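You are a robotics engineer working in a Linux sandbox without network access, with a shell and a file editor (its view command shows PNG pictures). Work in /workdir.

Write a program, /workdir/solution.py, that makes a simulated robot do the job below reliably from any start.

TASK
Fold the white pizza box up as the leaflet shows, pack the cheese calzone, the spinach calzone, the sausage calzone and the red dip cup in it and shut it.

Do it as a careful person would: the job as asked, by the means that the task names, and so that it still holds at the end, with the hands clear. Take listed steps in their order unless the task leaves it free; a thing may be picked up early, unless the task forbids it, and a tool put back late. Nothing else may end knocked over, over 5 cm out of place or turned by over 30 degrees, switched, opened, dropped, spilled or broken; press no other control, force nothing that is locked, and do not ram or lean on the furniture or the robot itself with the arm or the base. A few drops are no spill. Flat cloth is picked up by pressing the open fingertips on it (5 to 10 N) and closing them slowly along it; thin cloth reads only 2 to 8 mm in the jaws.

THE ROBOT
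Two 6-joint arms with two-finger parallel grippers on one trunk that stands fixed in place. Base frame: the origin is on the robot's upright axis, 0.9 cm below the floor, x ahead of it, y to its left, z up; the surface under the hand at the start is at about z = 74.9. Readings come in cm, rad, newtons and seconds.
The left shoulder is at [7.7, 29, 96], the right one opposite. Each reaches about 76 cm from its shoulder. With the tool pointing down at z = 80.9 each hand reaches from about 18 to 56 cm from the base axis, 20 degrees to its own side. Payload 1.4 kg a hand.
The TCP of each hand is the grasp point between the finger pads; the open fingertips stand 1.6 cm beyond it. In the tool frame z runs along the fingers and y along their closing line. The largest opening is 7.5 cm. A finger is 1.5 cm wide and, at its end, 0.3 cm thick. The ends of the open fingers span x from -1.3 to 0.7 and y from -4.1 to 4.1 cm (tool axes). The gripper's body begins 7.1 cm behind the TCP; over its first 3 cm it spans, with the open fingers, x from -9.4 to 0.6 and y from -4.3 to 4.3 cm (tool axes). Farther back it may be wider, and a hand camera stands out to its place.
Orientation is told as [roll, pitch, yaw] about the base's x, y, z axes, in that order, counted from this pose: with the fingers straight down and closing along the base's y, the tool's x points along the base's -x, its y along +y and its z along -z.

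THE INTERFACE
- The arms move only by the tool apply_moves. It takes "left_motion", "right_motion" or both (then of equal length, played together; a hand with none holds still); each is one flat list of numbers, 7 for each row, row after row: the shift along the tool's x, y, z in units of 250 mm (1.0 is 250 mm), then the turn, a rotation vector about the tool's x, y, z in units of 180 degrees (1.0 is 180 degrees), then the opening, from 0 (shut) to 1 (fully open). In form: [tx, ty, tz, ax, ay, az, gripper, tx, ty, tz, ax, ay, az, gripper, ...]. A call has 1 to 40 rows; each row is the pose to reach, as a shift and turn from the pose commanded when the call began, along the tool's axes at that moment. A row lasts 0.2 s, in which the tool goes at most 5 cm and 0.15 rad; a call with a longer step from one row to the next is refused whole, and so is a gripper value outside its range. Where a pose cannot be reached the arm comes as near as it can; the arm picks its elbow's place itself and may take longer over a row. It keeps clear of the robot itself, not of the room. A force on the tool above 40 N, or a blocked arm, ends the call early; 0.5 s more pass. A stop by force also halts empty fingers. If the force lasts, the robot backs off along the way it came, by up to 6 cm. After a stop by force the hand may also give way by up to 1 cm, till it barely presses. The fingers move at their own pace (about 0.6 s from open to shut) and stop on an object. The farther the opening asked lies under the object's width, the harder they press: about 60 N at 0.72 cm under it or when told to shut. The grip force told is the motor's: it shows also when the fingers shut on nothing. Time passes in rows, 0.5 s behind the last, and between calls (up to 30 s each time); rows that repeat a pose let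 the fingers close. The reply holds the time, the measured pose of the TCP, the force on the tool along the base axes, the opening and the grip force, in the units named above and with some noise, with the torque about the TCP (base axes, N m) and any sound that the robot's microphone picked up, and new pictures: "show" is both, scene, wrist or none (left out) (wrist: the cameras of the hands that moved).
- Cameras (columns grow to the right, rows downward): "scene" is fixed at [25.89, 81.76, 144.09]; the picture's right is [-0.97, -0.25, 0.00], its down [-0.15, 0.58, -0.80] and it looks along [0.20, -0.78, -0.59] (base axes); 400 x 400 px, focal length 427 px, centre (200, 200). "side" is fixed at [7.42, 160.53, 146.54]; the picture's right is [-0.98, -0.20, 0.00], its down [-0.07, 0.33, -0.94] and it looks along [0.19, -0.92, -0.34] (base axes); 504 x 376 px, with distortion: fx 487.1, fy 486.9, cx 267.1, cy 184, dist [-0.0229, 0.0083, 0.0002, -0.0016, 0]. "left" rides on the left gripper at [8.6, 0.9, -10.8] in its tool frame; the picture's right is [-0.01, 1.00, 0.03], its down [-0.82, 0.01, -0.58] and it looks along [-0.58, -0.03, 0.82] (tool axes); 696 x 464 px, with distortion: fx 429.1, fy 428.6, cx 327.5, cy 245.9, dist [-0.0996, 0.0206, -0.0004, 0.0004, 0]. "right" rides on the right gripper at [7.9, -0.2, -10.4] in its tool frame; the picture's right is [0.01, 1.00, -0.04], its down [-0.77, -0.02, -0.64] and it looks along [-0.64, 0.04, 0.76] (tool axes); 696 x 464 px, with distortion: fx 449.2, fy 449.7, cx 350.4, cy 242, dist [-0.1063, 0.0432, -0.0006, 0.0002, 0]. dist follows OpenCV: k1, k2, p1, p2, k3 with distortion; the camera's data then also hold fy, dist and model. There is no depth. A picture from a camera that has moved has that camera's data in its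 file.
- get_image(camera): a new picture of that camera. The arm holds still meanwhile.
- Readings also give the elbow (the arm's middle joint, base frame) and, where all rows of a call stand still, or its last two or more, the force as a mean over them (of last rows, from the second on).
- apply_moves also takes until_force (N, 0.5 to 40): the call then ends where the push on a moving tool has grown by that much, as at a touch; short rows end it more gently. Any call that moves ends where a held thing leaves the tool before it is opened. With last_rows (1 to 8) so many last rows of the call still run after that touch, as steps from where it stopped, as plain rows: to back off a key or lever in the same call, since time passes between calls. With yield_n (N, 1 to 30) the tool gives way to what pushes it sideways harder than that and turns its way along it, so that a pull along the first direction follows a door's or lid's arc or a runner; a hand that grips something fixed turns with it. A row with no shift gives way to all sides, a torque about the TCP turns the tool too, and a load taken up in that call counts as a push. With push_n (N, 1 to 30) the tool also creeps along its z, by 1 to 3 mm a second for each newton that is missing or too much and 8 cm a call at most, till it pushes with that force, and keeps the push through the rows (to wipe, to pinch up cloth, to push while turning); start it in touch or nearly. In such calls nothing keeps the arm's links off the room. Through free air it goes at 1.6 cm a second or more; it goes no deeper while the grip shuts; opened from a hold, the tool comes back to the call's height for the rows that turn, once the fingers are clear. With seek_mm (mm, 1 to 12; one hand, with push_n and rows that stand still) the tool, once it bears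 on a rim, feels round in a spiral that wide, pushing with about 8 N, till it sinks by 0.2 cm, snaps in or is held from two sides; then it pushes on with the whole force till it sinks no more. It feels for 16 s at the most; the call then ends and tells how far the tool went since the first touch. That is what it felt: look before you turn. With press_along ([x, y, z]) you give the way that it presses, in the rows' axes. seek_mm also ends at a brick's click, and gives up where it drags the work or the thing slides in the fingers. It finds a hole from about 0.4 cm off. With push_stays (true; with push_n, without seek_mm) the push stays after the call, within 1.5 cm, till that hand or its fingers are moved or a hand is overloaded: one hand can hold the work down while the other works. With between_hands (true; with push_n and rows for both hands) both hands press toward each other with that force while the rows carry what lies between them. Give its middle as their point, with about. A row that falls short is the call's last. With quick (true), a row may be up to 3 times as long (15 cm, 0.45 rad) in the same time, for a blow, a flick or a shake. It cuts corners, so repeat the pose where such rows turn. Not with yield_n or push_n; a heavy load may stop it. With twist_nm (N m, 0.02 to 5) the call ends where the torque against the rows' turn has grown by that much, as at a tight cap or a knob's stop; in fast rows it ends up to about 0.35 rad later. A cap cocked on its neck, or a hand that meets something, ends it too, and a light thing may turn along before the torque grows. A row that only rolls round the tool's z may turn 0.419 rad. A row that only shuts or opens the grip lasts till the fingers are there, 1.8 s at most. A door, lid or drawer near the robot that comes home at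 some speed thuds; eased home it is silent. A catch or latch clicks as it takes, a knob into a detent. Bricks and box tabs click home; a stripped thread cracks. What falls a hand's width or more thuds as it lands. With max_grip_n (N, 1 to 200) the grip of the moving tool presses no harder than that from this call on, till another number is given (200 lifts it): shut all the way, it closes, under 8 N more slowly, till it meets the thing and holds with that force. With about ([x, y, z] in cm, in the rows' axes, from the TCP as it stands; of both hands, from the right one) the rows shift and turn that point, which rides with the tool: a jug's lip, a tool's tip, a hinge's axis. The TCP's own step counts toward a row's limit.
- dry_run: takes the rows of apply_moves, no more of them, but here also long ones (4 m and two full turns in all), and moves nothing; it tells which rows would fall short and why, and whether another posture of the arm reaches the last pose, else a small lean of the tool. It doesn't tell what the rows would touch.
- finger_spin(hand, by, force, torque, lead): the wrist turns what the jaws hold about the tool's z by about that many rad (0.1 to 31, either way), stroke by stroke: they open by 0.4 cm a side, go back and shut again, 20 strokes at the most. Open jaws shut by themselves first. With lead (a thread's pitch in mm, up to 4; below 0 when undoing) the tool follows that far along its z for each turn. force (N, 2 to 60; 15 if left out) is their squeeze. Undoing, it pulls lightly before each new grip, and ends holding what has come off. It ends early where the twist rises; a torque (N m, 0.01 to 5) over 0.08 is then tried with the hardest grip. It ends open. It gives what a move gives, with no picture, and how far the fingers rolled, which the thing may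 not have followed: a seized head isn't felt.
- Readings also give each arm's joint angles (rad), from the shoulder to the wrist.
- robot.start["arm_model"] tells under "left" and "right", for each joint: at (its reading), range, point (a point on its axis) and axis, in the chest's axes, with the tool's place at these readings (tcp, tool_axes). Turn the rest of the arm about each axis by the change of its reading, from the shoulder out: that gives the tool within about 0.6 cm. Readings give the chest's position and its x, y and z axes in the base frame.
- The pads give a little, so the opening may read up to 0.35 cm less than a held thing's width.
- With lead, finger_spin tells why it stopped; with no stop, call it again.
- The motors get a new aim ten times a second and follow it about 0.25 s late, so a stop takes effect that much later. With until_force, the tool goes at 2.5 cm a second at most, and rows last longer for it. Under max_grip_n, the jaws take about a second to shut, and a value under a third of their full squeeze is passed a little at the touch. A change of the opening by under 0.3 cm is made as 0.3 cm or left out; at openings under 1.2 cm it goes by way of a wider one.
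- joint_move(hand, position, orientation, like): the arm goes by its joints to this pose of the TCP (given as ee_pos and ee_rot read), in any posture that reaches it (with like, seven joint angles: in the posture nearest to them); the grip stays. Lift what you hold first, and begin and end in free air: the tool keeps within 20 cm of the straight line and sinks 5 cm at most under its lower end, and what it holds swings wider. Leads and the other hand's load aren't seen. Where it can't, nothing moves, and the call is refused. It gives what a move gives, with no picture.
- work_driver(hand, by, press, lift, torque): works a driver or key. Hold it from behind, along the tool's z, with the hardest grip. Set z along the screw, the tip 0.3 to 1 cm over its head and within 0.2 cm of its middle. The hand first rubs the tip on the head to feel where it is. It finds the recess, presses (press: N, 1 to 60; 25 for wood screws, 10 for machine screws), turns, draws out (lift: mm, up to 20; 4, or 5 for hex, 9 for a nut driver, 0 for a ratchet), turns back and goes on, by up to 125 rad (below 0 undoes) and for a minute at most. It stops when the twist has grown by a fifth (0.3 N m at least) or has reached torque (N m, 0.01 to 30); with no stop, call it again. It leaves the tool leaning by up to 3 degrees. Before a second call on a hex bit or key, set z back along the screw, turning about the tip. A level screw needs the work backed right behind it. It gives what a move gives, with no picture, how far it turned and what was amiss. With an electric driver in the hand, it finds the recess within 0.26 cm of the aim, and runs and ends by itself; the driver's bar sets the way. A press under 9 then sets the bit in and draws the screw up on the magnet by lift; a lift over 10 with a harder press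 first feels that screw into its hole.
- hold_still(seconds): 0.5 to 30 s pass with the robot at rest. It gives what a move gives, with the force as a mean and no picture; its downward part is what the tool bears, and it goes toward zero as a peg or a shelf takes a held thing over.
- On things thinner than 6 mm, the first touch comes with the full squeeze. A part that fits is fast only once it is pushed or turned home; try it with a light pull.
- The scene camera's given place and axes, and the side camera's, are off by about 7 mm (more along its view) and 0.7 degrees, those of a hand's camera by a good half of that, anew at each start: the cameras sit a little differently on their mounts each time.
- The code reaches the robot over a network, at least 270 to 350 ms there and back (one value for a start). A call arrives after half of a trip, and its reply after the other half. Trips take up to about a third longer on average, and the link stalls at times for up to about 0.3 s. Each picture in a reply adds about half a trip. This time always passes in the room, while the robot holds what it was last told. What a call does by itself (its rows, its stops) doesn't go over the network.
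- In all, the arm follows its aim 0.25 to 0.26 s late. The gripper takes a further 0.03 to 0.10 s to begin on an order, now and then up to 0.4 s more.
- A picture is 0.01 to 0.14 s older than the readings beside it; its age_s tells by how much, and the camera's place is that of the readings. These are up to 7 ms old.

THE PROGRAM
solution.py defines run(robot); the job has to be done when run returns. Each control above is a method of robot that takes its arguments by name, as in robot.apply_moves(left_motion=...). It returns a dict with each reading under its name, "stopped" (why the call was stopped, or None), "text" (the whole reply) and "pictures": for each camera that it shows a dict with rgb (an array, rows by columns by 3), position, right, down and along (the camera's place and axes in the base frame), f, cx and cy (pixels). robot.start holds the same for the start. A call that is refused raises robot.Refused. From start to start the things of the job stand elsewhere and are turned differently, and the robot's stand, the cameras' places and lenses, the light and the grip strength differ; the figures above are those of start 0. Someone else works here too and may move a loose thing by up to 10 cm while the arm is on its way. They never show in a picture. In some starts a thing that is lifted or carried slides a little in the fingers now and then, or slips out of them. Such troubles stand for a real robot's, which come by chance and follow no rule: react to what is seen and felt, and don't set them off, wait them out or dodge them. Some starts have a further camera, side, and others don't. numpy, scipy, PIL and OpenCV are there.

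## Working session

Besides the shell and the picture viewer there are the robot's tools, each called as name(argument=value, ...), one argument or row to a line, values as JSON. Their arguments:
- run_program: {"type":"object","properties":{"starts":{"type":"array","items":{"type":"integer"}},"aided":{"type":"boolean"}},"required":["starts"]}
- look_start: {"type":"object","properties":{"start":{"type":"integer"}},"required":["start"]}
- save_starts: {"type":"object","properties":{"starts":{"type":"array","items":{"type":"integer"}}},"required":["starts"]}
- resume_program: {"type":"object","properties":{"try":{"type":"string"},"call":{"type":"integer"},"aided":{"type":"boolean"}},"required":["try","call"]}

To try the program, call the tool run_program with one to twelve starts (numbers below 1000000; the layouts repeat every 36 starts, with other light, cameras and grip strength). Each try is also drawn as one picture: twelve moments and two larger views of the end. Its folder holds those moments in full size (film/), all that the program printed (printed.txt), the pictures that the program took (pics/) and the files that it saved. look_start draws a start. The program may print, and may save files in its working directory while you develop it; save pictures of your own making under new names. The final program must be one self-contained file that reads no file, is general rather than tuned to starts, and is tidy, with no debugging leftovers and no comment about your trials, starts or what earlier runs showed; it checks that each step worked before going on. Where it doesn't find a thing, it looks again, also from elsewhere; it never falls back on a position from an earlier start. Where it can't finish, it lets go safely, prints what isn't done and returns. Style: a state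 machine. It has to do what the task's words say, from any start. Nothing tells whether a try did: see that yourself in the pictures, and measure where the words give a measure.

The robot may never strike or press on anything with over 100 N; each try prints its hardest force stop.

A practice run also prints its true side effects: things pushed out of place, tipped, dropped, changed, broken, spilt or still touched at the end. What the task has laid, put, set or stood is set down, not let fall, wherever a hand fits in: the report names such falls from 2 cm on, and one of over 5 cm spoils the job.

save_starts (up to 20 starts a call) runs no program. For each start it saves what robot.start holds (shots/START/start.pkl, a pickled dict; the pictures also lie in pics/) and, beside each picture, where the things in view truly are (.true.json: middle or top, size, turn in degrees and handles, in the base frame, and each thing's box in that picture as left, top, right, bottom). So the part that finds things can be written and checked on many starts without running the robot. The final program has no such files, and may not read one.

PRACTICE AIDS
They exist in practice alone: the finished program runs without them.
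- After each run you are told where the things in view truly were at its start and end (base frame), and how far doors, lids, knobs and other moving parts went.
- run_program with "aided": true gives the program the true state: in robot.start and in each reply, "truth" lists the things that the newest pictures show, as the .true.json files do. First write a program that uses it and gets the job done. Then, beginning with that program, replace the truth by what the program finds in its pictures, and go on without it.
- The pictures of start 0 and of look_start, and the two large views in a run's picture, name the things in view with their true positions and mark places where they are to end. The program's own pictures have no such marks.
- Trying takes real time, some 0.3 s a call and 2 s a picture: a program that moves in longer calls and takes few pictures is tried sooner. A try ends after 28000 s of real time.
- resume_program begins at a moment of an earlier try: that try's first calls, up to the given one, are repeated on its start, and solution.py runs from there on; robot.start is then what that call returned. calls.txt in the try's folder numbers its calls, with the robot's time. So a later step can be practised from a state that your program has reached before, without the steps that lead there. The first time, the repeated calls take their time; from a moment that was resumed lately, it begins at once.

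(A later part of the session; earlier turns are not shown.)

```bash
cd /workdir && cat dev/dev.py dev/ops4.py dev/e10.py dev/log.py
```

```text
TRUE = {'right side': 'side+', 'left side': 'side-', 'front wall': 'front', 'wall top': 'rim', 'inner wall': 'inner', 'back wall': 'back', 'lid': 'lid', 'lid flap': 'flap',
        'right lid wing': 'wing+', 'left lid wing': 'wing-', 'right front ear': 'front ear+', 'left front ear': 'front ear-', 'right back ear': 'back ear+', 'left back ear': 'back ear-'}
MOCK = False; VERB = 0
def short(n): return n.replace('front ear', 'fe').replace('back ear', 'be')


class Dev(Cell):
    """Development only: keeps the truth beside the belief."""
    def take(s, o):
        if not hasattr(s, 'tru'): s.tru = {n: 0.0 for n in PANELS}; s.tthings = {}
        T = {t['name']: t for t in o.get('truth', [])}; s.seen = {}
        for k, v in TRUE.items():
            if 'white pizza box ' + k in T: s.seen[v] = s.tru[v] = T['white pizza box ' + k]['now']
        for n, t in T.items():
            if 'pizza' not in n and 'size' in t: s.tthings[n] = (frame(rz(t['yaw'] * DEG), t['centre']), -np.array(t['size']) / 2, np.array(t['size']) / 2)
        s.b = T.get('white pizza box', getattr(s, 'b', None))
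        for l in o.get('text', '').split('\n'):
            if 'sound' in l or 'hear' in l or 'click' in l: print('   ##', l)
        return super().take(o)
    def noted(s, shot, fit):
        if fit and (VERB or fit['share'] < .7): print('  look', s.robot.n, shot.camera, round(fit['evidence']), round(fit['share'], 2), fit['move'][:3].round(2))
    def say(s, tag, *arms, only=None):
        print(f'[{s.robot.n}]', tag, *[f'{short(k)}={v:.0f}' + (f'({s.ang[k]:.0f})' if abs(s.ang[k] - v) > 2.5 and not only else '') for k, v in sorted(s.seen.items()) if (abs(v) > 1.5 if only is None else k in only)],
              *[f'| {a.name[0]} {apply(inv(s.B) @ a.pose(), TIP).round(1)} F{(s.B[:3,:3].T@a.force).round(0)} w{a.width}' for a in arms], '|', *s.b['centre'][:2], s.b['yaw'], s.b['tilt'] or '')
    def dump(s):
        import pickle
        d = {k: v for k, v in s.__dict__.items() if k not in ('robot', 'arms', 'box', 'fresh')}
        pickle.dump(({n: {k: v for k, v in a.__dict__.items() if k not in ('cell', 'chain', 'err')} for n, a in s.arms.items()}, {n: e.weights for n, e in s.box.errors.items()},
                     {k: v for k, v in s.box.__dict__.items() if k != 'errors'}, d), open(f'state{s.robot.n}.pkl', 'wb'))
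        print('dump', s.robot.n)
    def load(s):
        import pickle, base64
        A, E, K, d = pickle.loads(base64.b64decode(BLOB)); s.__dict__.update(d); s.box.__dict__.update(K); s.robot.n = BLOB_N
        for n in A: s.arms[n].__dict__.update(A[n])
        for n in E: s.box.errors[n].weights = E[n]
def upright(fore, flip):
    """Tool orientation in a crease's frame: closing across the crease, leaning along it."""
    return aim((0, 0, 0), (0, np.tan(fore * DEG), -1), (0, flip, 0))[:3, :3]


def corner(R, y=0.0):
    return np.array([.6 if R[2, 0] < 0 else -.6, y, 1.55])


def placed(R, place, y=0.0):
    return frame(R, place - R @ corner(R, y))


STANCES = [(t, rot(rz(a * DEG) @ Y * t * DEG) @ rz(s * DEG) @ DOWN)
           for t in (0, 15, 30, 42) for a in range(0, 360, 45 if t else 360) for s in range(0, 360, 45)]
SHUT = hand_spheres(0)[:2 * len(FINGER)]


def overhang(R, way):
    """How far the shut fingers stand out in this level direction beyond their tip."""
    P = SHUT[:, :3] @ R.T
    up, ahead = P[:, 2] - P[:, 2].min(), P @ way + SHUT[:, 3]
    return ahead[up < 3].max() - ahead[up < .4].max()


def touching(T, block, away, S=SHUT):
    """The tool pose moved away until its fingers just touch the block."""
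    s = np.arange(-.5, 7, .05)
    hit = np.nonzero(Blocks([block]).gap(np.c_[apply(T, S[:, :3]), S[:, 3]] + s[:, None, None] * np.r_[away, 0]) < 0)[0]
    return shift(*away * (s[hit[-1]] if len(hit) else 0)) @ T


def family(name):
    out = [name]
    for n, p in PANELS.items():
        if p[0] in out: out.append(n)
    return out


def ranked(W, options, width, skip=(), hands=SIDE):
    """(score, arm, index, spheres) for options [(cost, poses in the box frame)], the best first."""
    P = W.B @ np.array([o[1] for o in options]); cost = np.array([o[0] for o in options]); out = []
    blocks = Blocks(W.fixed() + [b for n, b in box_blocks(W.B, W.ang).items() if n not in skip])
    for h in hands:
        A = W.arms[h]; Q, room = A.chain.ik(P); room = np.where(np.abs(np.diff(Q, axis=1)).max((1, 2), initial=0) < 2, room.min(1), -1)
        I = np.nonzero((room > .06) & (room / .35 > cost))[0]
        if not len(I): continue
        S = arm_spheres(A.chain, Q[I], width)[:, :, BULK].reshape(len(I), -1, 4)
        v = np.min([room[I] / .35, (blocks.gap(S) - 1) / 2, ((S[..., 2] - S[..., 3]).min(1) - W.table - .4) / 1.2], 0).clip(max=1) - cost[I]
        out += [(a, A, i, s) for a, i, s in zip(v, I, S) if a > 0]
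    return sorted(out, key=lambda o: -o[0])


def pair(W, options, width, skip, spots, hands=SIDE, cost=lambda i, P: 0):
    """Best worker option together with a stance for the other hand on one of the spots."""
    holds = [(t * .004, [placed(R, np.r_[p, z]) for z in (CARD / 2, 6)]) for p in spots for t, R in STANCES]
    lists = {}; best = (0,)
    for v, A, i, S in ranked(W, options, width, skip, hands)[:120]:
        if v <= best[0] + .02: break
        if A.name not in lists:
            found = ranked(W, holds, 0, (), [A.other.name])
            lists[A.name] = [np.array([f[k] for f in found]) for k in (0, 2)] + [np.array([f[3][:BULK.sum()][22::2] for f in found])]
        u, J, H = lists[A.name]; m = u > best[0]
        if not m.any(): continue
        t = np.minimum(np.minimum(v, u[m]), (gap_between(H[m], S) - 2.5) / 3) - cost(i, np.array([holds[j][1][0][:3, 3] for j in J[m]])); j = (t + .001 * np.minimum(gap_between(H[m], S[::5]), 20)).argmax()
        if min(v, t[j]) > best[0]: best = (min(v, t[j]), A, i, holds[J[m][j]][1][0])
    if not best[0]: raise Fault('no pair')
    return best


def away(W, A):
    if A.q[0] * SIDE[A.name] < 0.2: W.park(A)


def press(A, T, F, w=0):
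    A.go(shift(0, 0, 3) @ T, w); A.line([shift(0, 0, 1) @ T, T, shift(0, 0, -.4) @ T], step=.8)
    A.accept(); A.send(A.aims([A.goal] * 3, (0, 0, -F)))


def lift_off(A, up=5):
    A.accept(); A.line([A.pose()] * 2 + [shift(0, 0, up) @ A.pose()])


def middle(name):
    """Where the middle of a panel lies along its crease."""
    o = PANELS[name][3]; y = apply(inv(crease(name)), np.c_[o, np.zeros(len(o))])[:, 1]
    return (y.min() + y.max()) / 2 + (1.5 * np.sign(y.sum()) if 'wing' in name else 0)


def pinched(name, fore, flip, u, w, x, t, z=CARD / 2):
    U = upright(fore, flip); R = rot((0, -t * DEG, 0)) @ U; spot = corner(R, -np.sign(U[0, 1]) * (w / 2 + .1))
    return frame(R, (x, u + middle(name), z) - R @ spot), spot


def plan_pinch(W, name, roll=46, lean=2.3, hands=SIDE):
    C = crease(name, W.ang); D = depth_of(name) - (.28 if name == 'inner' else 0); w = 7.5; inside = w + .1 - D - .55
    keys = list(itertools.product(range(-40, 41, 10), (1, -1), (0, -2.5, 2.5) if name == 'inner' else (0, -3, 3, -6, 6) if 'side' in name else (0, -4, 4), (roll, roll - 10)))
    opts = [(abs(k[0]) * .005 + abs(k[2]) * .015 + (roll - k[3]) * .03, [C @ pinched(name, *k[:3], w, -inside, -lean, 6)[0]] + [C @ pinched(name, *k[:3], D, 0, t)[0] for t in (-lean, k[3] / 2, k[3])]) for k in keys]
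    try: v, A, i, _ = ranked(W, opts, 6, family(name), hands)[0]
    except IndexError: raise Fault('no pinch')
    return v, A, keys[i]


def pinch(W, name, F=13, roll=46, lean=2.3, hands=SIDE):
    C = crease(name, W.ang); D = depth_of(name) - (.28 if name == 'inner' else 0); w = 7.5; inside = w + .1 - D - .55
    pose = lambda *a: pinched(name, *a)
    v, A, key = plan_pinch(W, name, roll, lean, hands); k, roll = key[:3], key[3]; away(W, A.other)
    A.go(W.B @ C @ pose(*k, 7.5, -2, -lean, 7)[0], 7.5, show='both'); W.study(); H = W.B @ C
    T, spot = pose(*k, w, -inside, -lean)
    A.line(H @ shift(0, 0, 2) @ T, width=w); A.settle(.2)
    A.line([H @ shift(0, 0, 1) @ T, H @ T, H @ shift(0, 0, -.25) @ T], step=.8)
    A.accept(); A.send(A.aims([A.goal] * 3, (0, 0, -F), spot * [1, -.1, 1]))
    i0 = apply(inv(H) @ A.pose(), spot)
    A.jaws(D - .3, 1); A.accept(); w1 = f'{A.width} g{A.squeeze:.0f} o{apply(inv(H) @ A.pose(), TIP)[0] + A.width / 2 - D:.1f}'
    spot = pose(*k, A.width, 0, 0)[1]; T0 = A.pose(); c = apply(T0, spot); ts = np.linspace(0, roll, 15)[1:]
    A.line([hinge(c, -H[:3, 1], t * DEG) @ T0 for t in ts], push=(0, 0, -F), spot=spot, width=[D - .3 - .32 * (t > 5) for t in ts], loose=True); peak = W.tru[name]; w2 = A.width
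    A.accept(); A.line([shift(0, 0, 1.2) @ A.pose()] * 2, width=7.5)
    A.line([shift(0, 0, 3) @ A.pose(), H @ pose(*k, 7.5, -2, 0, 7)[0]], show='both'); W.box.loosen(.5, 1)
    if name == 'inner': W.box.doubt['rim'] = 4
    W.measure(name, 0, 35)
    W.say(f'pinch {name} {A.name[0]} {key} {v:.1f} i{i0.round(1)} w{w1} {w2} peak {peak}')
    return W.ang[name] > 8


def hooked(name, C, key, a, out=0.0, depth=1.7):
    """Pose (box frame) of the open hand whose outer finger bears on the panel at this angle, and that finger's tip."""
    fore, flip, u, r0, r1 = key; D = depth_of(name); roll = np.interp(a, (30, 100), (r0, r1))
    U = upright(fore, flip); R = bent(roll)[:3, :3] @ U; spot = corner(R, np.sign(U[0, 1]) * 3.75)
    if a < 90 + roll:
        p = apply(bent(a), (D, 0, -CARD / 2)); p = p - bent(roll)[:3, 2] * min(depth, p[2] - .3)
    else:
        p = apply(bent(a), (D - depth, 0, -CARD / 2 - .15 * np.sin((a - 90 - roll) * DEG)))
    return C @ frame(R, p + (out, u + middle(name), 0) - R @ spot), spot


def plan_sweep(W, name, top, hands=SIDE):
    a0 = W.ang[name]; C = crease(name, W.ang)
    keys = [(f, s, u, *r) for f in range(-40, 41, 10) for s in (1, -1) for u in (0, -3, 3, -6, 6) for r in ((-20, -20), (-10, -10), (-3, -5), (-3, 15), (-10, 0)) if r[1] < 0 or top < 155]
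    opts = [(abs(k[0]) * .005 + abs(k[2]) * .02 + .1 * (k[3] > -5), [shift(0, 0, z) @ hooked(name, C, k, a, o)[0] for a, o, z in ((a0, 1.2, 5), (a0, 1.2, 0), (90, 0, 0), (top, 0, 0), (70, 0, 4))]) for k in keys]
    on = [(x, y) for x in (-6, 0, 6) for y in ((18, 22, 26, 30, 34) if PANELS[name][0] == 'lid' else (-8, -4, 0, 4, 8))]
    v, A, i, Th = pair(W, opts, 7.5, family(name), on, hands, lambda i, P: .04 * np.abs(apply(inv(C), P)[:, 1] - middle(name) - keys[i][2]))
    return v, A, keys[i], Th


def stroke(W, A, name, a, b, pose, stiff, **options):
    aims = []; C = W.B @ crease(name, W.ang)
    for x in np.linspace(a, b, int(abs(b - a) / 7) + 2):
        T, spot = pose(x); P = C @ bent(x)
        aims += A.aims(A.chain.ik(A.reading(W.B @ T)[None])[0], P[:3, 2] * stiff * max(0, x - 20) - P[:3, 0] * np.interp(x, (45, 80), (2.5, 0)) * (stiff > .01), spot)
    A.send(aims, loose=True, **options)
    return f'{b:.0f}:{W.tru[name]:.0f}{(inv(C)[:3, :3] @ (apply(A.pose(), spot) - apply(W.B @ T, spot)))[::2].round(1)}'


def firm(A, T, spot, tries=3):
    """Pushes on until the tool's spot is where it would be at T."""
    for _ in range(tries):
        short = apply(T, spot) - apply(A.pose(), spot)
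        if np.linalg.norm(short) < .2: break
        A.send(A.aims(A.chain.ik((shift(*short.clip(-1, 1)) @ A.chain.fk(A.goal))[None])[0], A.load[:3], spot), loose=True)


def sweep(W, name, top, hold=5, hands=SIDE):
    v, A, k, Th = plan_sweep(W, name, top, hands); C = crease(name, W.ang); out = []; D = depth_of(name)
    away(W, A); press(A.other, W.B @ Th, 13); W.box.loosen(.3, .5)
    A.go(shift(0, 0, 6) @ W.B @ hooked(name, C, k, W.ang[name], 1.2)[0], 7.5, show='wrist'); W.study()
    for _ in range(3):
        a0 = W.ang[name]; d = np.clip(D * np.sin(a0 * DEG) - .5, .4, 1.7); end = top if d > 1.3 else 80; pose = lambda a: hooked(name, C, k, a, 0, d)
        T = W.B @ hooked(name, C, k, a0, 1, d + .3)[0]; A.line([shift(0, 0, 4) @ T, shift(0, 0, .8) @ T]); A.settle(.2); A.line(T)
        A.line(W.B @ hooked(name, C, k, a0, 0, d + .3)[0], step=.4, push=-3 * (W.B @ C)[:3, 0], spot=pose(0)[1]); out.append(f'in{(apply(inv(W.B @ C) @ A.pose(), pose(0)[1]) - apply(bent(a0), (D, 0, 0)))[::2].round(1)}')
        out.append(stroke(W, A, name, a0, 80, pose, .03))
        if end > 80:
            out.append(stroke(W, A, name, 80, top, pose, .03)); firm(A, W.B @ pose(top)[0], pose(top)[1]); out.append(f'peak {W.tru[name]}'); W.call('hold_still', seconds=hold)
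        stroke(W, A, name, end, end * .57 - 20, pose, 0)
        A.line(shift(0, 0, 4) @ A.pose(), show='both'); W.box.loosen(.5, 1); out.append(f'rest {W.measure(name, 5, 115):.0f};')
        if W.ang[name] > top * .45: break
    lift_off(A.other, 7); W.box.loosen(.2, .5)
    W.say(f'sweep {name} {A.name[0]} {k} {Th[:2, 3].round()} {v:.1f} ' + ' '.join(map(str, out)))
    if W.ang[name] < top * .42: raise Fault('sweep')


def plan_ear(W, name, top, hands=SIDE):
    a0 = W.ang[name]; C = crease(name, W.ang); u = middle(name); D = depth_of(name)
    first, last = C[:3, 2], (C @ bent(top))[:3, 2]
    keys = [(t, R) for t, R in STANCES if overhang(R, last) < 1.0 and overhang(R, first) < 2.2]
    tips = [apply(C @ bent(a), (D - 1.7, u, -o)) + (0, 0, z) for a, o, z in ((a0, 2, 5), (a0, 2, 0), (45, .5, 0), (90, .5, 0), (top, .5, 0), (70, .5, 5))]
    opts = [(t * .004 + .2 * overhang(R, last) + .03 * sum(overhang(R, (C @ bent(a))[:3, 2]) for a in (0, 50, 100)), [placed(R, p) for p in tips]) for t, R in keys]
    on = [(x, y) for x in (-6, 0, 6) for y in (-8, 0, 8, 18, 26) if np.hypot(*((x, y) - tips[4][:2])) > 7]
    v, A, i, Th = pair(W, opts, 0, family(PANELS[name][0]), on, hands)
    return v, A, keys[i], Th


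def ear(W, name, top, hold=5, hands=SIDE):
    v, A, (t, R), Th = plan_ear(W, name, top, hands); a0 = W.ang[name]; ang = dict(W.ang); C = crease(name, ang)
    def pose(a, out=0):
        P = C @ bent(a); T = touching(placed(R, apply(P, (depth_of(name) - 1.9, middle(name), 0))), box_blocks(np.eye(4), {**ang, name: a})[name], -P[:3, 2])
        return shift(*-P[:3, 2] * out) @ T, TIP
    away(W, A); press(A.other, W.B @ Th, 13); W.box.loosen(.3, .5); side = PANELS[name][0]; T = pose(a0, 1.3)[0]
    A.go(W.B @ shift(*C[:3, 1] * np.sign(C[2, 1]) * 5) @ T, 0, show='wrist'); W.study(); A.line(W.B @ T, step=1); A.settle(.2)
    out = [stroke(W, A, name, a, b, pose, .007) + f'/{W.tru[side]:.0f}' for a, b in ((a0 - 6, 90), (90, top))]
    firm(A, W.B @ pose(top)[0], TIP); out.append(f'peak {W.tru[name]}/{W.tru[side]}')
    W.call('hold_still', seconds=hold); stroke(W, A, name, top, top * .5 - 10, pose, 0)
    A.line(shift(0, 0, 5) @ A.pose(), show='both'); W.box.loosen(.3, 1); W.box.doubt[side] = 4; W.measure(name, 30, 115); lift_off(A.other, 7); W.box.loosen(.2, .5)
    W.say(f'ear {name} {A.name[0]} {t} {v:.1f} ' + ' '.join(out))
def calibrate(W):
    first = [s for s in W.fresh if s.camera in SIDE]
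    for A in W.arms.values(): W.park(A)
    W.find_box(shift(41, 7, 74.3), 26, 180, first)
    for A in W.arms.values():
        away(W, A.other); shots = [s for s in first if s.camera == A.name]
        for h, spins in ((15, (0, 180)), (11, (90, 270)), (12, (45, 135, 225, 315))):
            opts = [(t * .01 + abs(y - 3) * .01, [placed(rot(Y * -t * DEG) @ rz(s * DEG) @ DOWN, np.array([0, y, h]))]) for t in (0, 15) for s in spins for y in (-8, 12, 20)]
            for _, _, i, _ in ranked(W, opts, 7.5, (), [A.name])[:1]:
                A.go(W.B @ opts[i][1][0], 7.5, show='wrist'); W.study(); shots += W.fresh
        A.offset = tool_offset(shots)


def main(robot):
    W = Dev(robot); W.things = W.tthings
    W.things['leaflet'] = (frame(rz(.15), [80, 8, 75]), (-12, -22, 0), (12, 22, 27))
    calibrate(W)
    for name in ('side+', 'side-'):
        for _ in range(3):
            if pinch(W, name): break
        sweep(W, name, 145)
    W.dump()
    for name in ('front ear+', 'front ear-', 'back ear+', 'back ear-'):
        ear(W, name, 148)
    W.dump()
import pickle as _pk, cv2 as _cv, time as _time


class Logged:
    """Development only: records every call and reply."""
    def __init__(s, robot):
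        s._r = robot; s.start = robot.start; s.Refused = robot.Refused; s.log = []; s.n = 0; s.tag = ''
        s._add('start', {}, robot.start)
    def _add(s, name, kw, o):
        d = {k: v for k, v in o.items() if k not in ('pictures',)}
        d['pictures'] = {}
        for c, p in (o.get('pictures') or {}).items():
            p = dict(p); p['png'] = _cv.imencode('.jpg', p.pop('rgb')[:, :, ::-1], [_cv.IMWRITE_JPEG_QUALITY, 98, _cv.IMWRITE_JPEG_SAMPLING_FACTOR, _cv.IMWRITE_JPEG_SAMPLING_FACTOR_444])[1]; d['pictures'][c] = p
        s.log.append(dict(n=s.n, call=name, kw=kw, out=d, tag=s.tag))
    def note(s, **kw): s.log[-1].setdefault('note', {}).update(kw)
    def save(s): _pk.dump(s.log, open('log.pkl', 'wb'))
    def __getattr__(s, name):
        f = getattr(s._r, name)
        def g(**kw):
            o = f(**kw); s.n += 1; s._add(name, kw, o); return o
        return g


def run(robot):
    import traceback
    r = Logged(robot)
    t = _time.process_time()
    try:
        main(r)
    except Exception:
        print(*[l for l in traceback.format_exc().split("\n") if l.strip(" ~^")][-9:],sep="\n")
    r.save()
    print('calls', r.n, 'cpu', round(_time.process_time() - t, 1))
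```

```bash
cd /workdir && cat dev/cam.py dev/see.py
```

```text
import copy

import cv2


class Shot:
    """A picture with its lens and the camera's pose (columns: right, down, along)."""

    def __init__(self, pic, camera, read=None):
        self.rgb = np.ascontiguousarray(pic["rgb"])
        self.K = np.array([[pic["f"], 0, pic["cx"] - 0.5], [0, pic.get("fy", pic["f"]), pic["cy"] - 0.5], [0, 0, 1]])
        self.dist = np.array(pic.get("dist", np.zeros(5)), float)
        u, _, vt = np.linalg.svd(np.array([pic["right"], pic["down"], pic["along"]], float).T)
        self.T = frame(u @ vt, pic["position"])
        self.size = np.array(self.rgb.shape[1::-1])
        self.grey = cv2.cvtColor(self.rgb, cv2.COLOR_RGB2GRAY).astype(np.float32)
        self.light = np.log(cv2.GaussianBlur(self.grey, (0, 0), 0.7) + 40)
        self.hidden = np.zeros_like(self.grey)
        self.camera, self.read = camera, self.T if read is None else read
        self.mount = inv(self.read) @ self.T

    def hide(self, spheres, margin):
        """Marks what these spheres cover."""
        C = apply(inv(self.T), spheres[:, :3])
        for (u, v), c, r in zip(self.pixels(C), C, spheres[:, 3] + margin):
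            if c[2] > r + 2 and np.hypot(*c[:2]) < 1.25 * c[2] + r:
                cv2.circle(self.hidden, (int(u), int(v)), int(self.K[0, 0] * r * np.linalg.norm(c) / c[2] ** 2), 1, -1)

    def hide_block(self, T, low, high):
        P = apply(T, np.stack(np.meshgrid(*np.linspace(low, high, 6).T), -1).reshape(-1, 3))
        uv = self.project(P)
        uv = uv[(np.abs(uv - self.size / 2) < 1.3 * self.K[0, 0]).all(1)]
        if len(uv) > 2:
            cv2.fillConvexPoly(self.hidden, cv2.convexHull(uv.astype(np.int32)), 1)

    def pixels(self, C):
        """Pixels of points given in the camera's own frame; far outside for what is out of view."""
        z = np.maximum(C[..., 2], 1e-3)
        x, y = C[..., 0] / z, C[..., 1] / z
        k1, k2, p1, p2, k3 = self.dist
        r = np.minimum(x * x + y * y, 1.6)
        s = 1 + r * (k1 + r * (k2 + r * k3))
        u = x * s + 2 * p1 * x * y + p2 * (r + 2 * x * x)
        v = y * s + p1 * (r + 2 * y * y) + 2 * p2 * x * y
        uv = np.stack([self.K[0, 0] * u + self.K[0, 2], self.K[1, 1] * v + self.K[1, 2]], -1)
        return np.where(C[..., 2:] > 0.5, np.clip(uv, -9e3, 9e3), -9e3)

    def project(self, P, T=None):
        return self.pixels(apply(inv(self.T if T is None else T), P))

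    def rays(self, uv, T=None):
        xy = cv2.undistortPoints(np.asarray(uv, float).reshape(-1, 1, 2), self.K, self.dist)[:, 0]
        return np.c_[xy, np.ones(len(xy))] @ (self.T if T is None else T)[:3, :3].T

    def on_level(self, uv, z, T=None):
        T = self.T if T is None else T
        d = self.rays(uv, T)
        return T[:3, 3] + d * ((z - T[2, 3]) / np.minimum(d[:, 2], -1e-3))[:, None]

    def inside(self, uv, margin=2):
        return ((uv > margin) & (uv < self.size - 1 - margin)).all(-1)


def sample(image, uv):
    uv = np.asarray(uv, np.float32)
    return cv2.remap(image, uv[..., 0], uv[..., 1], cv2.INTER_LINEAR, borderMode=cv2.BORDER_REPLICATE)
from scipy.optimize import least_squares

NAMES = list(PANELS)


def _pieces():
    """Short pieces of the blank's edges: panel number, sample points and outward normal."""
    out = []
    for k, outline in [(k, PANELS[n][3]) for k, n in enumerate(NAMES)] + [(0, slot[::-1]) for slot in SLOTS]:
        for a, b in zip(outline, np.roll(outline, -1, 0)):
            length = np.linalg.norm(b - a)
            if length > 1.2:
                t = np.r_[b - a, 0] / length
                along = np.linspace(0.3, length - 0.3, 7 * int(length / 3.8 + 1)).reshape(-1, 7, 1)
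                out += [(k, np.r_[a, 0] + t * s, cross(t, Z)) for s in along]
    return [np.array(v) for v in zip(*out)]


OWNER, EDGE, OUTWARD = _pieces()


def panel_poses(angles):
    return np.array(list(unfold(angles).values()))


def first_hit(U, eye, rays):
    """Number of the panel that each ray meets first, or -1."""
    best, which = np.full(len(rays), np.inf), np.full(len(rays), -1)
    for k, T in enumerate(U):
        e, d = apply(inv(T), eye), rays @ T[:3, :3]
        t = (np.sign(e[2]) * CARD / 2 - e[2]) / (d[:, 2] + 1e-12)
        near = np.nonzero((t > 0) & (t < best))[0]
        near = near[within(PANELS[NAMES[k]][3], e + t[near, None] * d[near])]
        best[near], which[near] = t[near], k
    return which


class Outline:
    """The edges of the box that a camera should see from the pose C (box frame)."""

    def __init__(self, shot, C, angles):
        U, eye = panel_poses(angles), C[:3, 3]
        facing = np.sign(np.einsum("ki,ki->k", eye - U[:, :3, 3], U[:, :3, 2]))
        faces = U[:, :3, 2] * facing[:, None]
        local = EDGE + (facing[OWNER] * CARD / 2)[:, None, None] * Z
        R = U[OWNER, :3, :3]
        P = np.einsum("kij,knj->kni", R, local) + U[OWNER, None, :3, 3]
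        uv = shot.project(P, C)
        run = uv[:, -1] - uv[:, 0]
        length = np.linalg.norm(run, axis=1) + 1e-9
        normal = run[:, ::-1] * (1, -1) / length[:, None]
        out = shot.project(P[:, 3] + 0.1 * np.einsum("kij,kj->ki", R, OUTWARD), C) - uv[:, 3]
        normal *= np.sign((out * normal).sum(1))[:, None]
        probes = np.clip(uv[:, ::3] + np.multiply.outer((-2.5, 2.5), normal)[:, :, None], -50, shot.size + 50)
        own, behind = first_hit(U, eye, shot.rays(probes, C)).reshape(2, -1, 3)
        alike = (behind >= 0) & (np.einsum("kni,ki->kn", faces[behind], faces[OWNER]) > 0.97)
        keep = ((own == OWNER[:, None]).all(1) & ~alike.any(1) & (length > 5)
                & (shot.inside(uv, 4) & (sample(shot.hidden, uv) < 0.5)).all(1))
        self.owner, self.local, self.points = OWNER[keep], local[keep, 3], P[keep]
        self.uv, self.normal = uv[keep], normal[keep]
        self.bright = ((behind < 0).all(1) & (faces[OWNER, 2] > 0.85))[keep]
        scale = shot.K[0, 0] / np.linalg.norm(P[keep, 3] - eye, axis=1)
        self.noise = np.hypot(0.5, np.where(self.bright, 0.05, 0.14) * scale)

    def steps(self, shot, reach):
        """The step in brightness across each piece, at offsets from -reach to reach pixels."""
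        s = np.arange(-reach - 2, reach + 3)
        S = (self.uv[:, :, None] + self.normal[:, None, None] * s[:, None]).reshape(-1, len(s), 2)
        v = sample(shot.light, S)
        shown = shot.inside(S[:, 2:-2]) & (sample(shot.hidden, S[:, 2:-2]) < 0.5)
        d = np.sort(((v[:, :-4] + v[:, 1:-3] - v[:, 3:-1] - v[:, 4:]) * shown / 2).reshape(len(self.uv), 7, -1), 1)
        falling, rising = d[:, 1:4].mean(1), -d[:, 3:6].mean(1)
        return np.where(self.bright[:, None], falling, np.maximum(falling, rising))

    def candidates(self, shot, reach):
        """For each piece, the offsets of the edges found near it and their odds against chance."""
        d = self.steps(shot, reach)
        a, b, c = d[:, :-2], d[:, 1:-1], d[:, 2:]
        peak = (b > a) & (b >= c) & (b > 0.02)
        offset = np.arange(1 - reach, reach) + 0.5 * (a - c) / np.minimum(a - 2 * b + c, -1e-9)
        odds = np.minimum(b / np.where(self.bright, 0.14, 0.08)[:, None], 1) ** 2 * np.where(self.bright, 400, 80)[:, None]
        return [(o[p], w[p]) for o, w, p in zip(offset, odds, peak)]


def match(J, noise, candidates, mean, P, beam=40):
    """Picks at most one candidate for each piece so that all agree. Gives estimate, covariance, evidence, picks."""
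    x, P, score, picks = mean[None], P[None], np.zeros(1), np.zeros((1, len(J)), bool)
    for k in sorted(range(len(J)), key=lambda k: (-candidates[k][1].max(initial=0), k * 0.618 % 1)):
        offset, odds = candidates[k]
        gain = P @ J[k]
        var = gain @ J[k] + noise[k] ** 2
        miss = offset - (x @ J[k])[:, None]
        gains = np.log(odds) - (miss ** 2 / var[:, None] + np.log(2 * np.pi * var)[:, None]) / 2
        table = score[:, None] + np.c_[gains, np.where((gains.max(1, initial=0) > 0) & (var < 2 * noise[k] ** 2), -99, 0)]
        h, c = np.unravel_index(np.argsort(-table, None)[:beam], table.shape)
        used = c < len(offset)
        K = gain[h] * (used / var[h])[:, None]
        x = x[h] + K * np.c_[miss, np.zeros(len(x))][h, c, None]
        P, score, picks = P[h] - K[:, :, None] * gain[h, None], table[h, c], picks[h]
        picks[:, k] = used
    return x[0], P[0], score[0], picks[0]


def nudged(T, twist):
    return frame(rot(twist[3:6]) @ T[:3, :3], T[:3, 3] + twist[:3])


def fit_box(shot, B, carrier, angles, doubt, S):
    """Fits the box to a picture: a small move of the camera's carrier (covariance S) and changes of the angles."""
    mount, free = inv(carrier) @ shot.T, [n for n in NAMES if doubt[n] > 0]
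    prior = np.diag(np.r_[np.zeros(6), [doubt[n] ** 2 for n in free]])
    prior[:6, :6] = S
    small = np.r_[[1e-2] * 3, [1e-4] * 3, [1e-2] * len(free)]

    def state(x):
        return inv(B) @ nudged(carrier, x) @ mount, {**angles, **{n: angles[n] + d for n, d in zip(free, x[6:])}}

    x, P = np.zeros(len(prior)), prior
    for _ in range(3):
        seen = Outline(shot, *state(x))
        if len(seen.uv) < 2:
            return None

        def offsets(x):
            C, a = state(x)
            T = panel_poses(a)[seen.owner]
            return (shot.project(np.einsum("kij,kj->ki", T[:, :3, :3], seen.local) + T[:, :3, 3], C) * seen.normal).sum(1)

        J = (np.array([offsets(x + d) for d in np.diag(small)]) - offsets(x)).T / small
        reach = int(np.clip(3 * np.sqrt(np.einsum("ki,ij,kj->k", J, P + 0.1 * prior, J).max()) + 5, 8, 130))
        step, P, evidence, picks = match(J, seen.noise, seen.candidates(shot, reach), -x, prior)
        x = x + step
        if np.abs(J @ step).max() < 2:
            break
    due = np.where(seen.bright, 2.0, 0.7)
    return dict(move=x[:6], cov=P[:6, :6], angles=state(x)[1], doubt=dict(zip(free, np.sqrt(np.diag(P)[6:]))),
                evidence=evidence - due @ ~picks, share=(due @ picks + 4) / (due.sum() + 4), seen=seen, picks=picks)


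class Errors:
    """How a true pose differs from the one read: linear in weights that the filter learns."""

    WAVES = np.random.default_rng(1).normal(size=(12, 12)) * np.r_[[1 / 22] * 3, [0.6] * 9]

    def __init__(self, chain=None):
        self.chain = chain
        self.weights = np.zeros(21 + 12 * len(self.WAVES) if chain else 6)

    def basis(self, T):
        if not self.chain:
            return np.diag([0.8] * 3 + [0.011] * 3)
        J, R, none = self.chain.jacobian(self.chain.ik(T)[0]), T[:3, :3], np.zeros((3, 3))
        phase = self.WAVES @ np.r_[T[:3, 3], R.ravel()]
        waves = np.r_[np.cos(phase), np.sin(phase)] / np.sqrt(len(phase))
        return np.hstack([np.r_[0 * J[:3], J[3:]] * 0.04, J * 0.008, np.r_[R, none] * 0.3, np.r_[np.eye(3), none] * 0.4,
                          np.r_[none, R] * 0.01, np.kron(waves, np.diag([0.25] * 3 + [0.007] * 3))])

    def true(self, T):
        return nudged(T, self.basis(T) @ self.weights)

    def read(self, T):
        return nudged(T, -self.basis(nudged(T, -self.basis(T) @ self.weights)) @ self.weights)


class Belief:
    """The box's place and crease angles, and the errors of the arms and the scene camera (a Kalman filter)."""

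    SLACK = np.diag([0.07] * 3 + [0.003] * 3) ** 2

    def __init__(self, errors):
        self.errors = errors
        ends = np.cumsum([4] + [len(e.weights) for e in errors.values()])
        self.part = {n: slice(a, b) for n, a, b in zip(errors, ends, ends[1:])}
        self.P = np.eye(ends[-1])
        self.B = shift(0, 0, 74.3)
        self.angles, self.doubt = dict.fromkeys(NAMES, 0.0), dict.fromkeys(NAMES, 0.0)

    def loosen(self, cm, degrees):
        self.P[[0, 1, 3], [0, 1, 3]] += np.square([cm, cm, degrees * DEG])

    def link(self, camera, read):
        """How the state moves the camera's carrier against the box."""
        H = np.zeros((6, len(self.P)))
        H[:3, :3], H[:, 3] = -np.eye(3), -np.r_[cross(Z, read[:3, 3] - self.B[:3, 3]), Z]
        H[:, self.part[camera]] = self.errors[camera].basis(read)
        return H, H @ self.P @ H.T + self.SLACK * (0.01 if camera == "scene" else 1)

    def fit(self, shot, angles=None):
        S = self.link(shot.camera, shot.read)[1]
        return fit_box(shot, self.B, self.place(shot), angles or self.angles, self.doubt, S)

    def place(self, shot):
        """Gives the picture its true pose, as far as that is known, and returns that of its carrier."""
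        carrier = self.errors[shot.camera].true(shot.read)
        shot.T = carrier @ shot.mount
        return carrier

    def learn(self, shot, fit):
        H, S = self.link(shot.camera, shot.read)
        K = np.linalg.solve(S, H @ self.P).T
        self.correct(K @ fit["move"], K @ (S - fit["cov"]) @ K.T)
        self.angles.update(fit["angles"])
        self.doubt.update({n: max(d, 1.5) for n, d in fit["doubt"].items()})
        self.place(shot)

    def correct(self, change, gain):
        self.P -= (gain + gain.T) / 2
        self.B = frame(rz(change[3]) @ self.B[:3, :3], self.B[:3, 3] + change[:3])
        for name, e in self.errors.items():
            e.weights = e.weights + change[self.part[name]]


def search_box(shot, B, angles, span, turn):
    """The box's most likely poses within span (cm) and turn (degrees) of B, by its edges in a distant picture."""
    gx, gy = (cv2.Sobel(shot.light, cv2.CV_32F, *d) / 8 * (shot.hidden < 0.5) for d in ((1, 0), (0, 1)))
    size, way = np.minimum(np.hypot(gx, gy) / 0.05, 1), np.arctan2(-gy, -gx)
    maps = [size * (np.cos(way - k * np.pi / 8) > 0.94) for k in range(16)]
    maps = np.array([cv2.GaussianBlur(cv2.dilate(m, np.ones((5, 5))), (0, 0), 1.5) for m in maps])
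    maps = np.concatenate([maps - maps.mean(0), 0.6 * (np.maximum(maps, np.roll(maps, 8, 0)) - 2 * maps.mean(0))])
    maps[:, [0, -1]] = maps[:, :, [0, -1]] = 0
    grid = np.arange(-span, span + 0.1, 1.25)
    moves = np.array([(x, y, 0) for x in grid for y in grid])
    bare = copy.copy(shot)
    bare.hidden, bare.inside = 0 * shot.hidden, lambda uv, margin: True
    found = []
    for a in np.arange(-turn, turn + 0.1, 3):
        T = B @ frame(rz(a * DEG))
        seen = Outline(bare, inv(T) @ shot.T, angles)
        uv = shot.project(apply(T, seen.points[:, ::3]) + moves[:, None, None])
        run = (uv[:, :, 2] - uv[:, :, 0]) @ (1, 1j)
        normal = run * (seen.normal @ (1, 1j)) / ((seen.uv[:, -1] - seen.uv[:, 0]) @ (1, 1j))
        u, v = np.moveaxis(np.clip(np.rint(uv[:, :, 1]), 0, shot.size - 1).astype(int), -1, 0)
        score = maps[np.rint(np.angle(normal) * 8 / np.pi).astype(int) % 16 + 16 * ~seen.bright, v, u].sum(1)
        found.append((score.max(), shift(*moves[score.argmax()]) @ T))
    peaks = [f for k, f in enumerate(found) if f[0] == max(g[0] for g in found[max(k - 2, 0):k + 3])]
    return [T for _, T in sorted(peaks, key=lambda f: -f[0])[:4]]


def find_tip(shot, grey, place):
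    """Pixel of a dark fingertip that is expected at this place of the tool frame, or None."""
    near, ahead = shot.pixels(apply(inv(shot.mount), [place, place + (0.4, 0, 0.6)]))
    d = unit(ahead - near)
    n = np.array([-d[1], d[0]])
    a, b = np.meshgrid(np.arange(-60, 40, 0.5), np.arange(-45, 45, 0.5), indexing="ij")
    g = sample(grey, near + a[..., None] * d + b[..., None] * n)
    dark, bright = np.percentile(g[:10], 12), np.percentile(g[-60:], 30)
    if bright < dark + 50:
        return None
    mask = cv2.morphologyEx((g < (dark + bright) / 2).astype(np.uint8), cv2.MORPH_OPEN, np.ones((5, 5), np.uint8))
    labels = cv2.connectedComponents(mask)[1]
    if not labels[0].any():
        return None
    mask = labels == np.bincount(labels[0][labels[0] > 0]).argmax()
    top = np.nonzero(mask.any(1))[0].max()
    if not 8 < top < 190 or mask[top - 8].sum() > 34:
        return None
    return near + (a[top, 0] + 0.25) * d + b[top - 4][mask[top - 4]].mean() * n


def tool_offset(shots):
    """Where the open fingers stand against where the camera's data put them, from several pictures, or None."""
    shot, grey = shots[0], np.max([s.grey for s in shots], 0)
    tips = np.array([(0.7, 3.85, 1.35), (0.7, -3.85, 1.35)])
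    found = [find_tip(shot, grey, p) for p in tips]
    if found[0] is None or found[1] is None:
        return None
    fit = least_squares(lambda x: (shot.pixels(apply(inv(shot.mount), tips + x)) - found).ravel(), np.zeros(3))
    return shift(*fit.x) if np.abs(fit.fun).max() < 3.5 else None
```

```bash
cd /workdir && cat tmp/f.py tmp/rp.py tmp/base.py tools/mock.py; ls runs | tail -3; ls runs/033*; ./lp
```

```text
exec(open('/workdir/tmp/rp.py').read())
d,a,b=sys.argv[1],int(sys.argv[2]),int(sys.argv[3]); names=sys.argv[4:] or ['side+']; shots=[]; ims=[]; lab=[]
def hook(W,e):
    for n,sh in shots: ims.append(wire(W,sh)); lab.append(str(n))
    shots.clear()
    if W.robot.n<a: return
    shots.extend((W.robot.n,s) for s in W.fresh)
    for h,A in W.arms.items():
        if h+'_motion' in e['kw']:
            T=inv(W.B)@A.pose(); m=e['kw'][h+'_motion']; o=e['out']
            print(W.robot.n,h[0],len(m)//7,apply(T,TIP).round(1),'z',T[:2,2].round(2),'F',(W.B[:3,:3].T@A.force).round(0),'w',round(m[-1]*7.5,1),A.width,'g',round(A.squeeze),*[W.tru.get(n) for n in names],'|',*W.b['centre'][:2],W.b['tilt'] or '',(o['stopped'] or '')[:60])
replay(d,hook,b)
if ims: mont(ims[-9:],'tmp/a.png',3,.7,lab[-9:])
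"""Replays a run's own program against its log; hook(W,e) is called after each call."""
import sys,os; sys.path.insert(0,'/workdir/tools')
exec(open('/workdir/tmp/base.py').read())
def replay(run,hook,upto=9999,quiet=True):
    d=sorted(glob.glob(f'/workdir/runs/{run}*'))[0]; L=loadlog(d); G=globals()
    exec(compile(open(d+'/solution.py').read(),'solution.py','exec'),G); os.chdir('/workdir/tmp')
    class Stop(BaseException): pass
    class R:
        start=L[0]['out']; n=0; k=0
        class Refused(Exception): pass
        def __getattr__(s,name):
            def f(**kw):
                s.k+=1; s.n+=1
                if s.k>=len(L) or s.n>upto: raise Stop
                return L[s.k]['out']
            return f
    r=R(); c0=Cell.call
    def call(W,*a,**k):
        o=c0(W,*a,**k); G['W']=W; hook(W,L[r.k]); return o
    Cell.call=call
    if quiet: Dev.say=Dev.dump=lambda *a,**k:None
    try: main(r)
    except (Stop,Fault) as e: pass
    os.chdir('/workdir')
def wire(W,sh,scale=1,ang=None):
    im=cv2.resize(sh.rgb[:,:,::-1],None,fx=scale,fy=scale,interpolation=cv2.INTER_CUBIC); W.box.place(sh); px=lambda P:np.int32(((sh.project(P)+.5)*scale-.5)*8)
    for n,T in unfold(ang or W.ang).items():
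        o=PANELS[n][3]; o=np.c_[o,np.full(len(o),CARD/2)]
        for a,b in zip(o,np.roll(o,1,0)):
            u=px(apply(W.B@T,np.linspace(a,b,20))); u=u[(np.abs(u)<9000*scale).all(1)]
            if len(u)>1: cv2.polylines(im,[u],0,(0,160,0),1,cv2.LINE_AA,3)
    for A in W.arms.values():
        for u in px(apply(A.pose(),[(.7,s*(A.width/2+.1),1.35) for s in(1,-1)])): cv2.circle(im,tuple(u),12,(0,0,255),-1,cv2.LINE_AA,3)
    return im
import sys,time; sys.path.insert(0,'/workdir/tools')
from util import *
from mont import mont
def use(fs):
    for f in fs.split(): exec(compile(open(f'/workdir/dev/{f}.py').read(),f,'exec'),globals())
use('kin cam box solid see')
def draw(sh,fit,scale=1):
    im=sh.rgb[:,:,::-1].copy(); im[sh.hidden>.5]=im[sh.hidden>.5]*.7+(60,0,0)
    if scale!=1: im=cv2.resize(im,None,fx=scale,fy=scale,interpolation=cv2.INTER_CUBIC)
    if fit:
        for uv,p,b in zip(fit['seen'].uv,fit['picks'],fit['seen'].bright):
            a=np.int32(((uv[[0,-1]]+.5)*scale-.5)*8); cv2.line(im,tuple(a[0]),tuple(a[1]),((0,200,0) if b else (255,160,0)) if p else (0,0,255),1,cv2.LINE_AA,3)
    return im
def yaw(B): return np.degrees(np.arctan2(B[1,0],B[0,0]))
"""Kinematic stand-in for smoke tests: python3 tools/mock.py START"""
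import sys; sys.path.insert(0,'/workdir/tools')
from util import *
import os
os.chdir('/workdir/tmp')
G={}; exec(compile(open('/workdir/solution.py').read(),'solution.py','exec'),G)
frame,rot,inv,pose_of,rpy_of=[G[k] for k in 'frame rot inv pose_of rpy_of'.split()]
G['MOCK']=True
def _find(W,*a,**k):
    if W.B[0,3]==0: W.box.B=frame(G['rz'](np.radians(W.b['yaw'])),W.b['centre'])
def _measure(W,name,lo,hi,shots=None): W.ang[name]=(lo+hi)/2+5; return W.ang[name]
G['Cell'].find_box=_find; G['Cell'].study=lambda *a:True; G['Cell'].measure=_measure; G['tool_offset']=lambda s:np.eye(4)
_a=G['Arm'].aims; G['Arm'].aims=lambda s,Q,push=(0,0,0),spot=None:_a(s,Q)
class Mock:
    class Refused(Exception): pass
    def __init__(s,i):
        s.start=start(i); s.start['truth']=list(truth(i).values()); s.T={h:pose_of(s.start[h+'_ee_pos'],s.start[h+'_ee_rot']) for h in('left','right')}; s.w={h:7.5 for h in s.T}
        s.M={}
        for h in s.T:
            p=s.start['pictures'][h]; s.M[h]=inv(s.T[h])@frame(np.array([p['right'],p['down'],p['along']]).T,p['position'])
        s.ch={h:G['Chain'](h,s.start['arm_model'][h]) for h in s.T}; s.q={h:s.ch[h].ik(s.T[h])[0] for h in s.T}; s.cmd=dict(s.T); s.t=0
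    def reply(s,cams=()):
        o=dict(stopped=None,text='',truth=s.start['truth'],pictures={},clock=s.t)
        for h,T in s.T.items():
            o.update({h+'_ee_pos':T[:3,3].tolist(),h+'_ee_rot':rpy_of(T).tolist(),h+'_grip_width':s.w[h],h+'_gripper_force':10.,h+'_contact_force':[0,0,0]})
        for c in cams:
            p=dict(s.start['pictures'][c])
            if c in s.T: C=s.T[c]@s.M[c]; p.update(position=C[:3,3],right=C[:3,0],down=C[:3,1],along=C[:3,2])
            o['pictures'][c]=p
        return o
    def apply_moves(s,show='none',**kw):
        hs=[h for h in s.T if h+'_motion' in kw]
        for h in hs:
            R=np.array(kw[h+'_motion']).reshape(-1,7); assert len(R)<=40 and 0<=R[:,6].min() and R[:,6].max()<=1, R[:,6]; last=np.eye(4)
            for r in R:
                D=frame(rot(r[3:6]*np.pi),r[:3]*25); d,a=G['apart'](D,last); last=D
                if d>5.001 or a>.1501: raise s.Refused('step')
                q=s.ch[h].ik(s.cmd[h]@D)[0]; dead=G['Arm'].DEAD+.00055*np.abs(s.ch[h].jacobian(q)[2]); q=q+G['Arm'].SAG; s.q[h]=np.clip(s.q[h],q-dead,q+dead)
            s.cmd[h]=s.cmd[h]@D; s.T[h]=s.ch[h].fk(s.q[h]); s.w[h]=R[-1,6]*7.5
        s.t+=len(R)*.2+.9
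        return s.reply(hs*(show in('wrist','both'))+['scene']*(show in('scene','both')))
    def get_image(s,camera): return s.reply([camera])
    def hold_still(s,seconds): return s.reply()
if __name__=='__main__':
    for i in sys.argv[1:]: G['run'](Mock(int(i)))
031_start18
032_start18
033_start18
calls.txt
film
film.png
log.pkl
pics
printed.txt
solution.py
/workdir/runs/033_start18
  File "solution.py", line 1238, in main
    if pinch(W, name): break
  File "solution.py", line 1127, in pinch
    A.jaws(D - .3, 1); A.accept(); w1 = f'{A.width} g{A.squeeze:.0f} o{apply(inv(H) @ A.pose(), TIP)[0] + A.width / 2 - D:.1f}'
  File "solution.py", line 785, in jaws
    return self.send([], width, rows, **options)
  File "solution.py", line 767, in send
    raise Fault(f"{self.name} arm: " + (reply["stopped"] or reply["text"].split("out of reach")[1][:150]))
<run_path>.Fault: left arm: stopped in row 1 (left hand): the force on the tool passed its limit at 40 N (the readings are from after the stop); the commanded pose is now
calls 18 cpu 3.2
```

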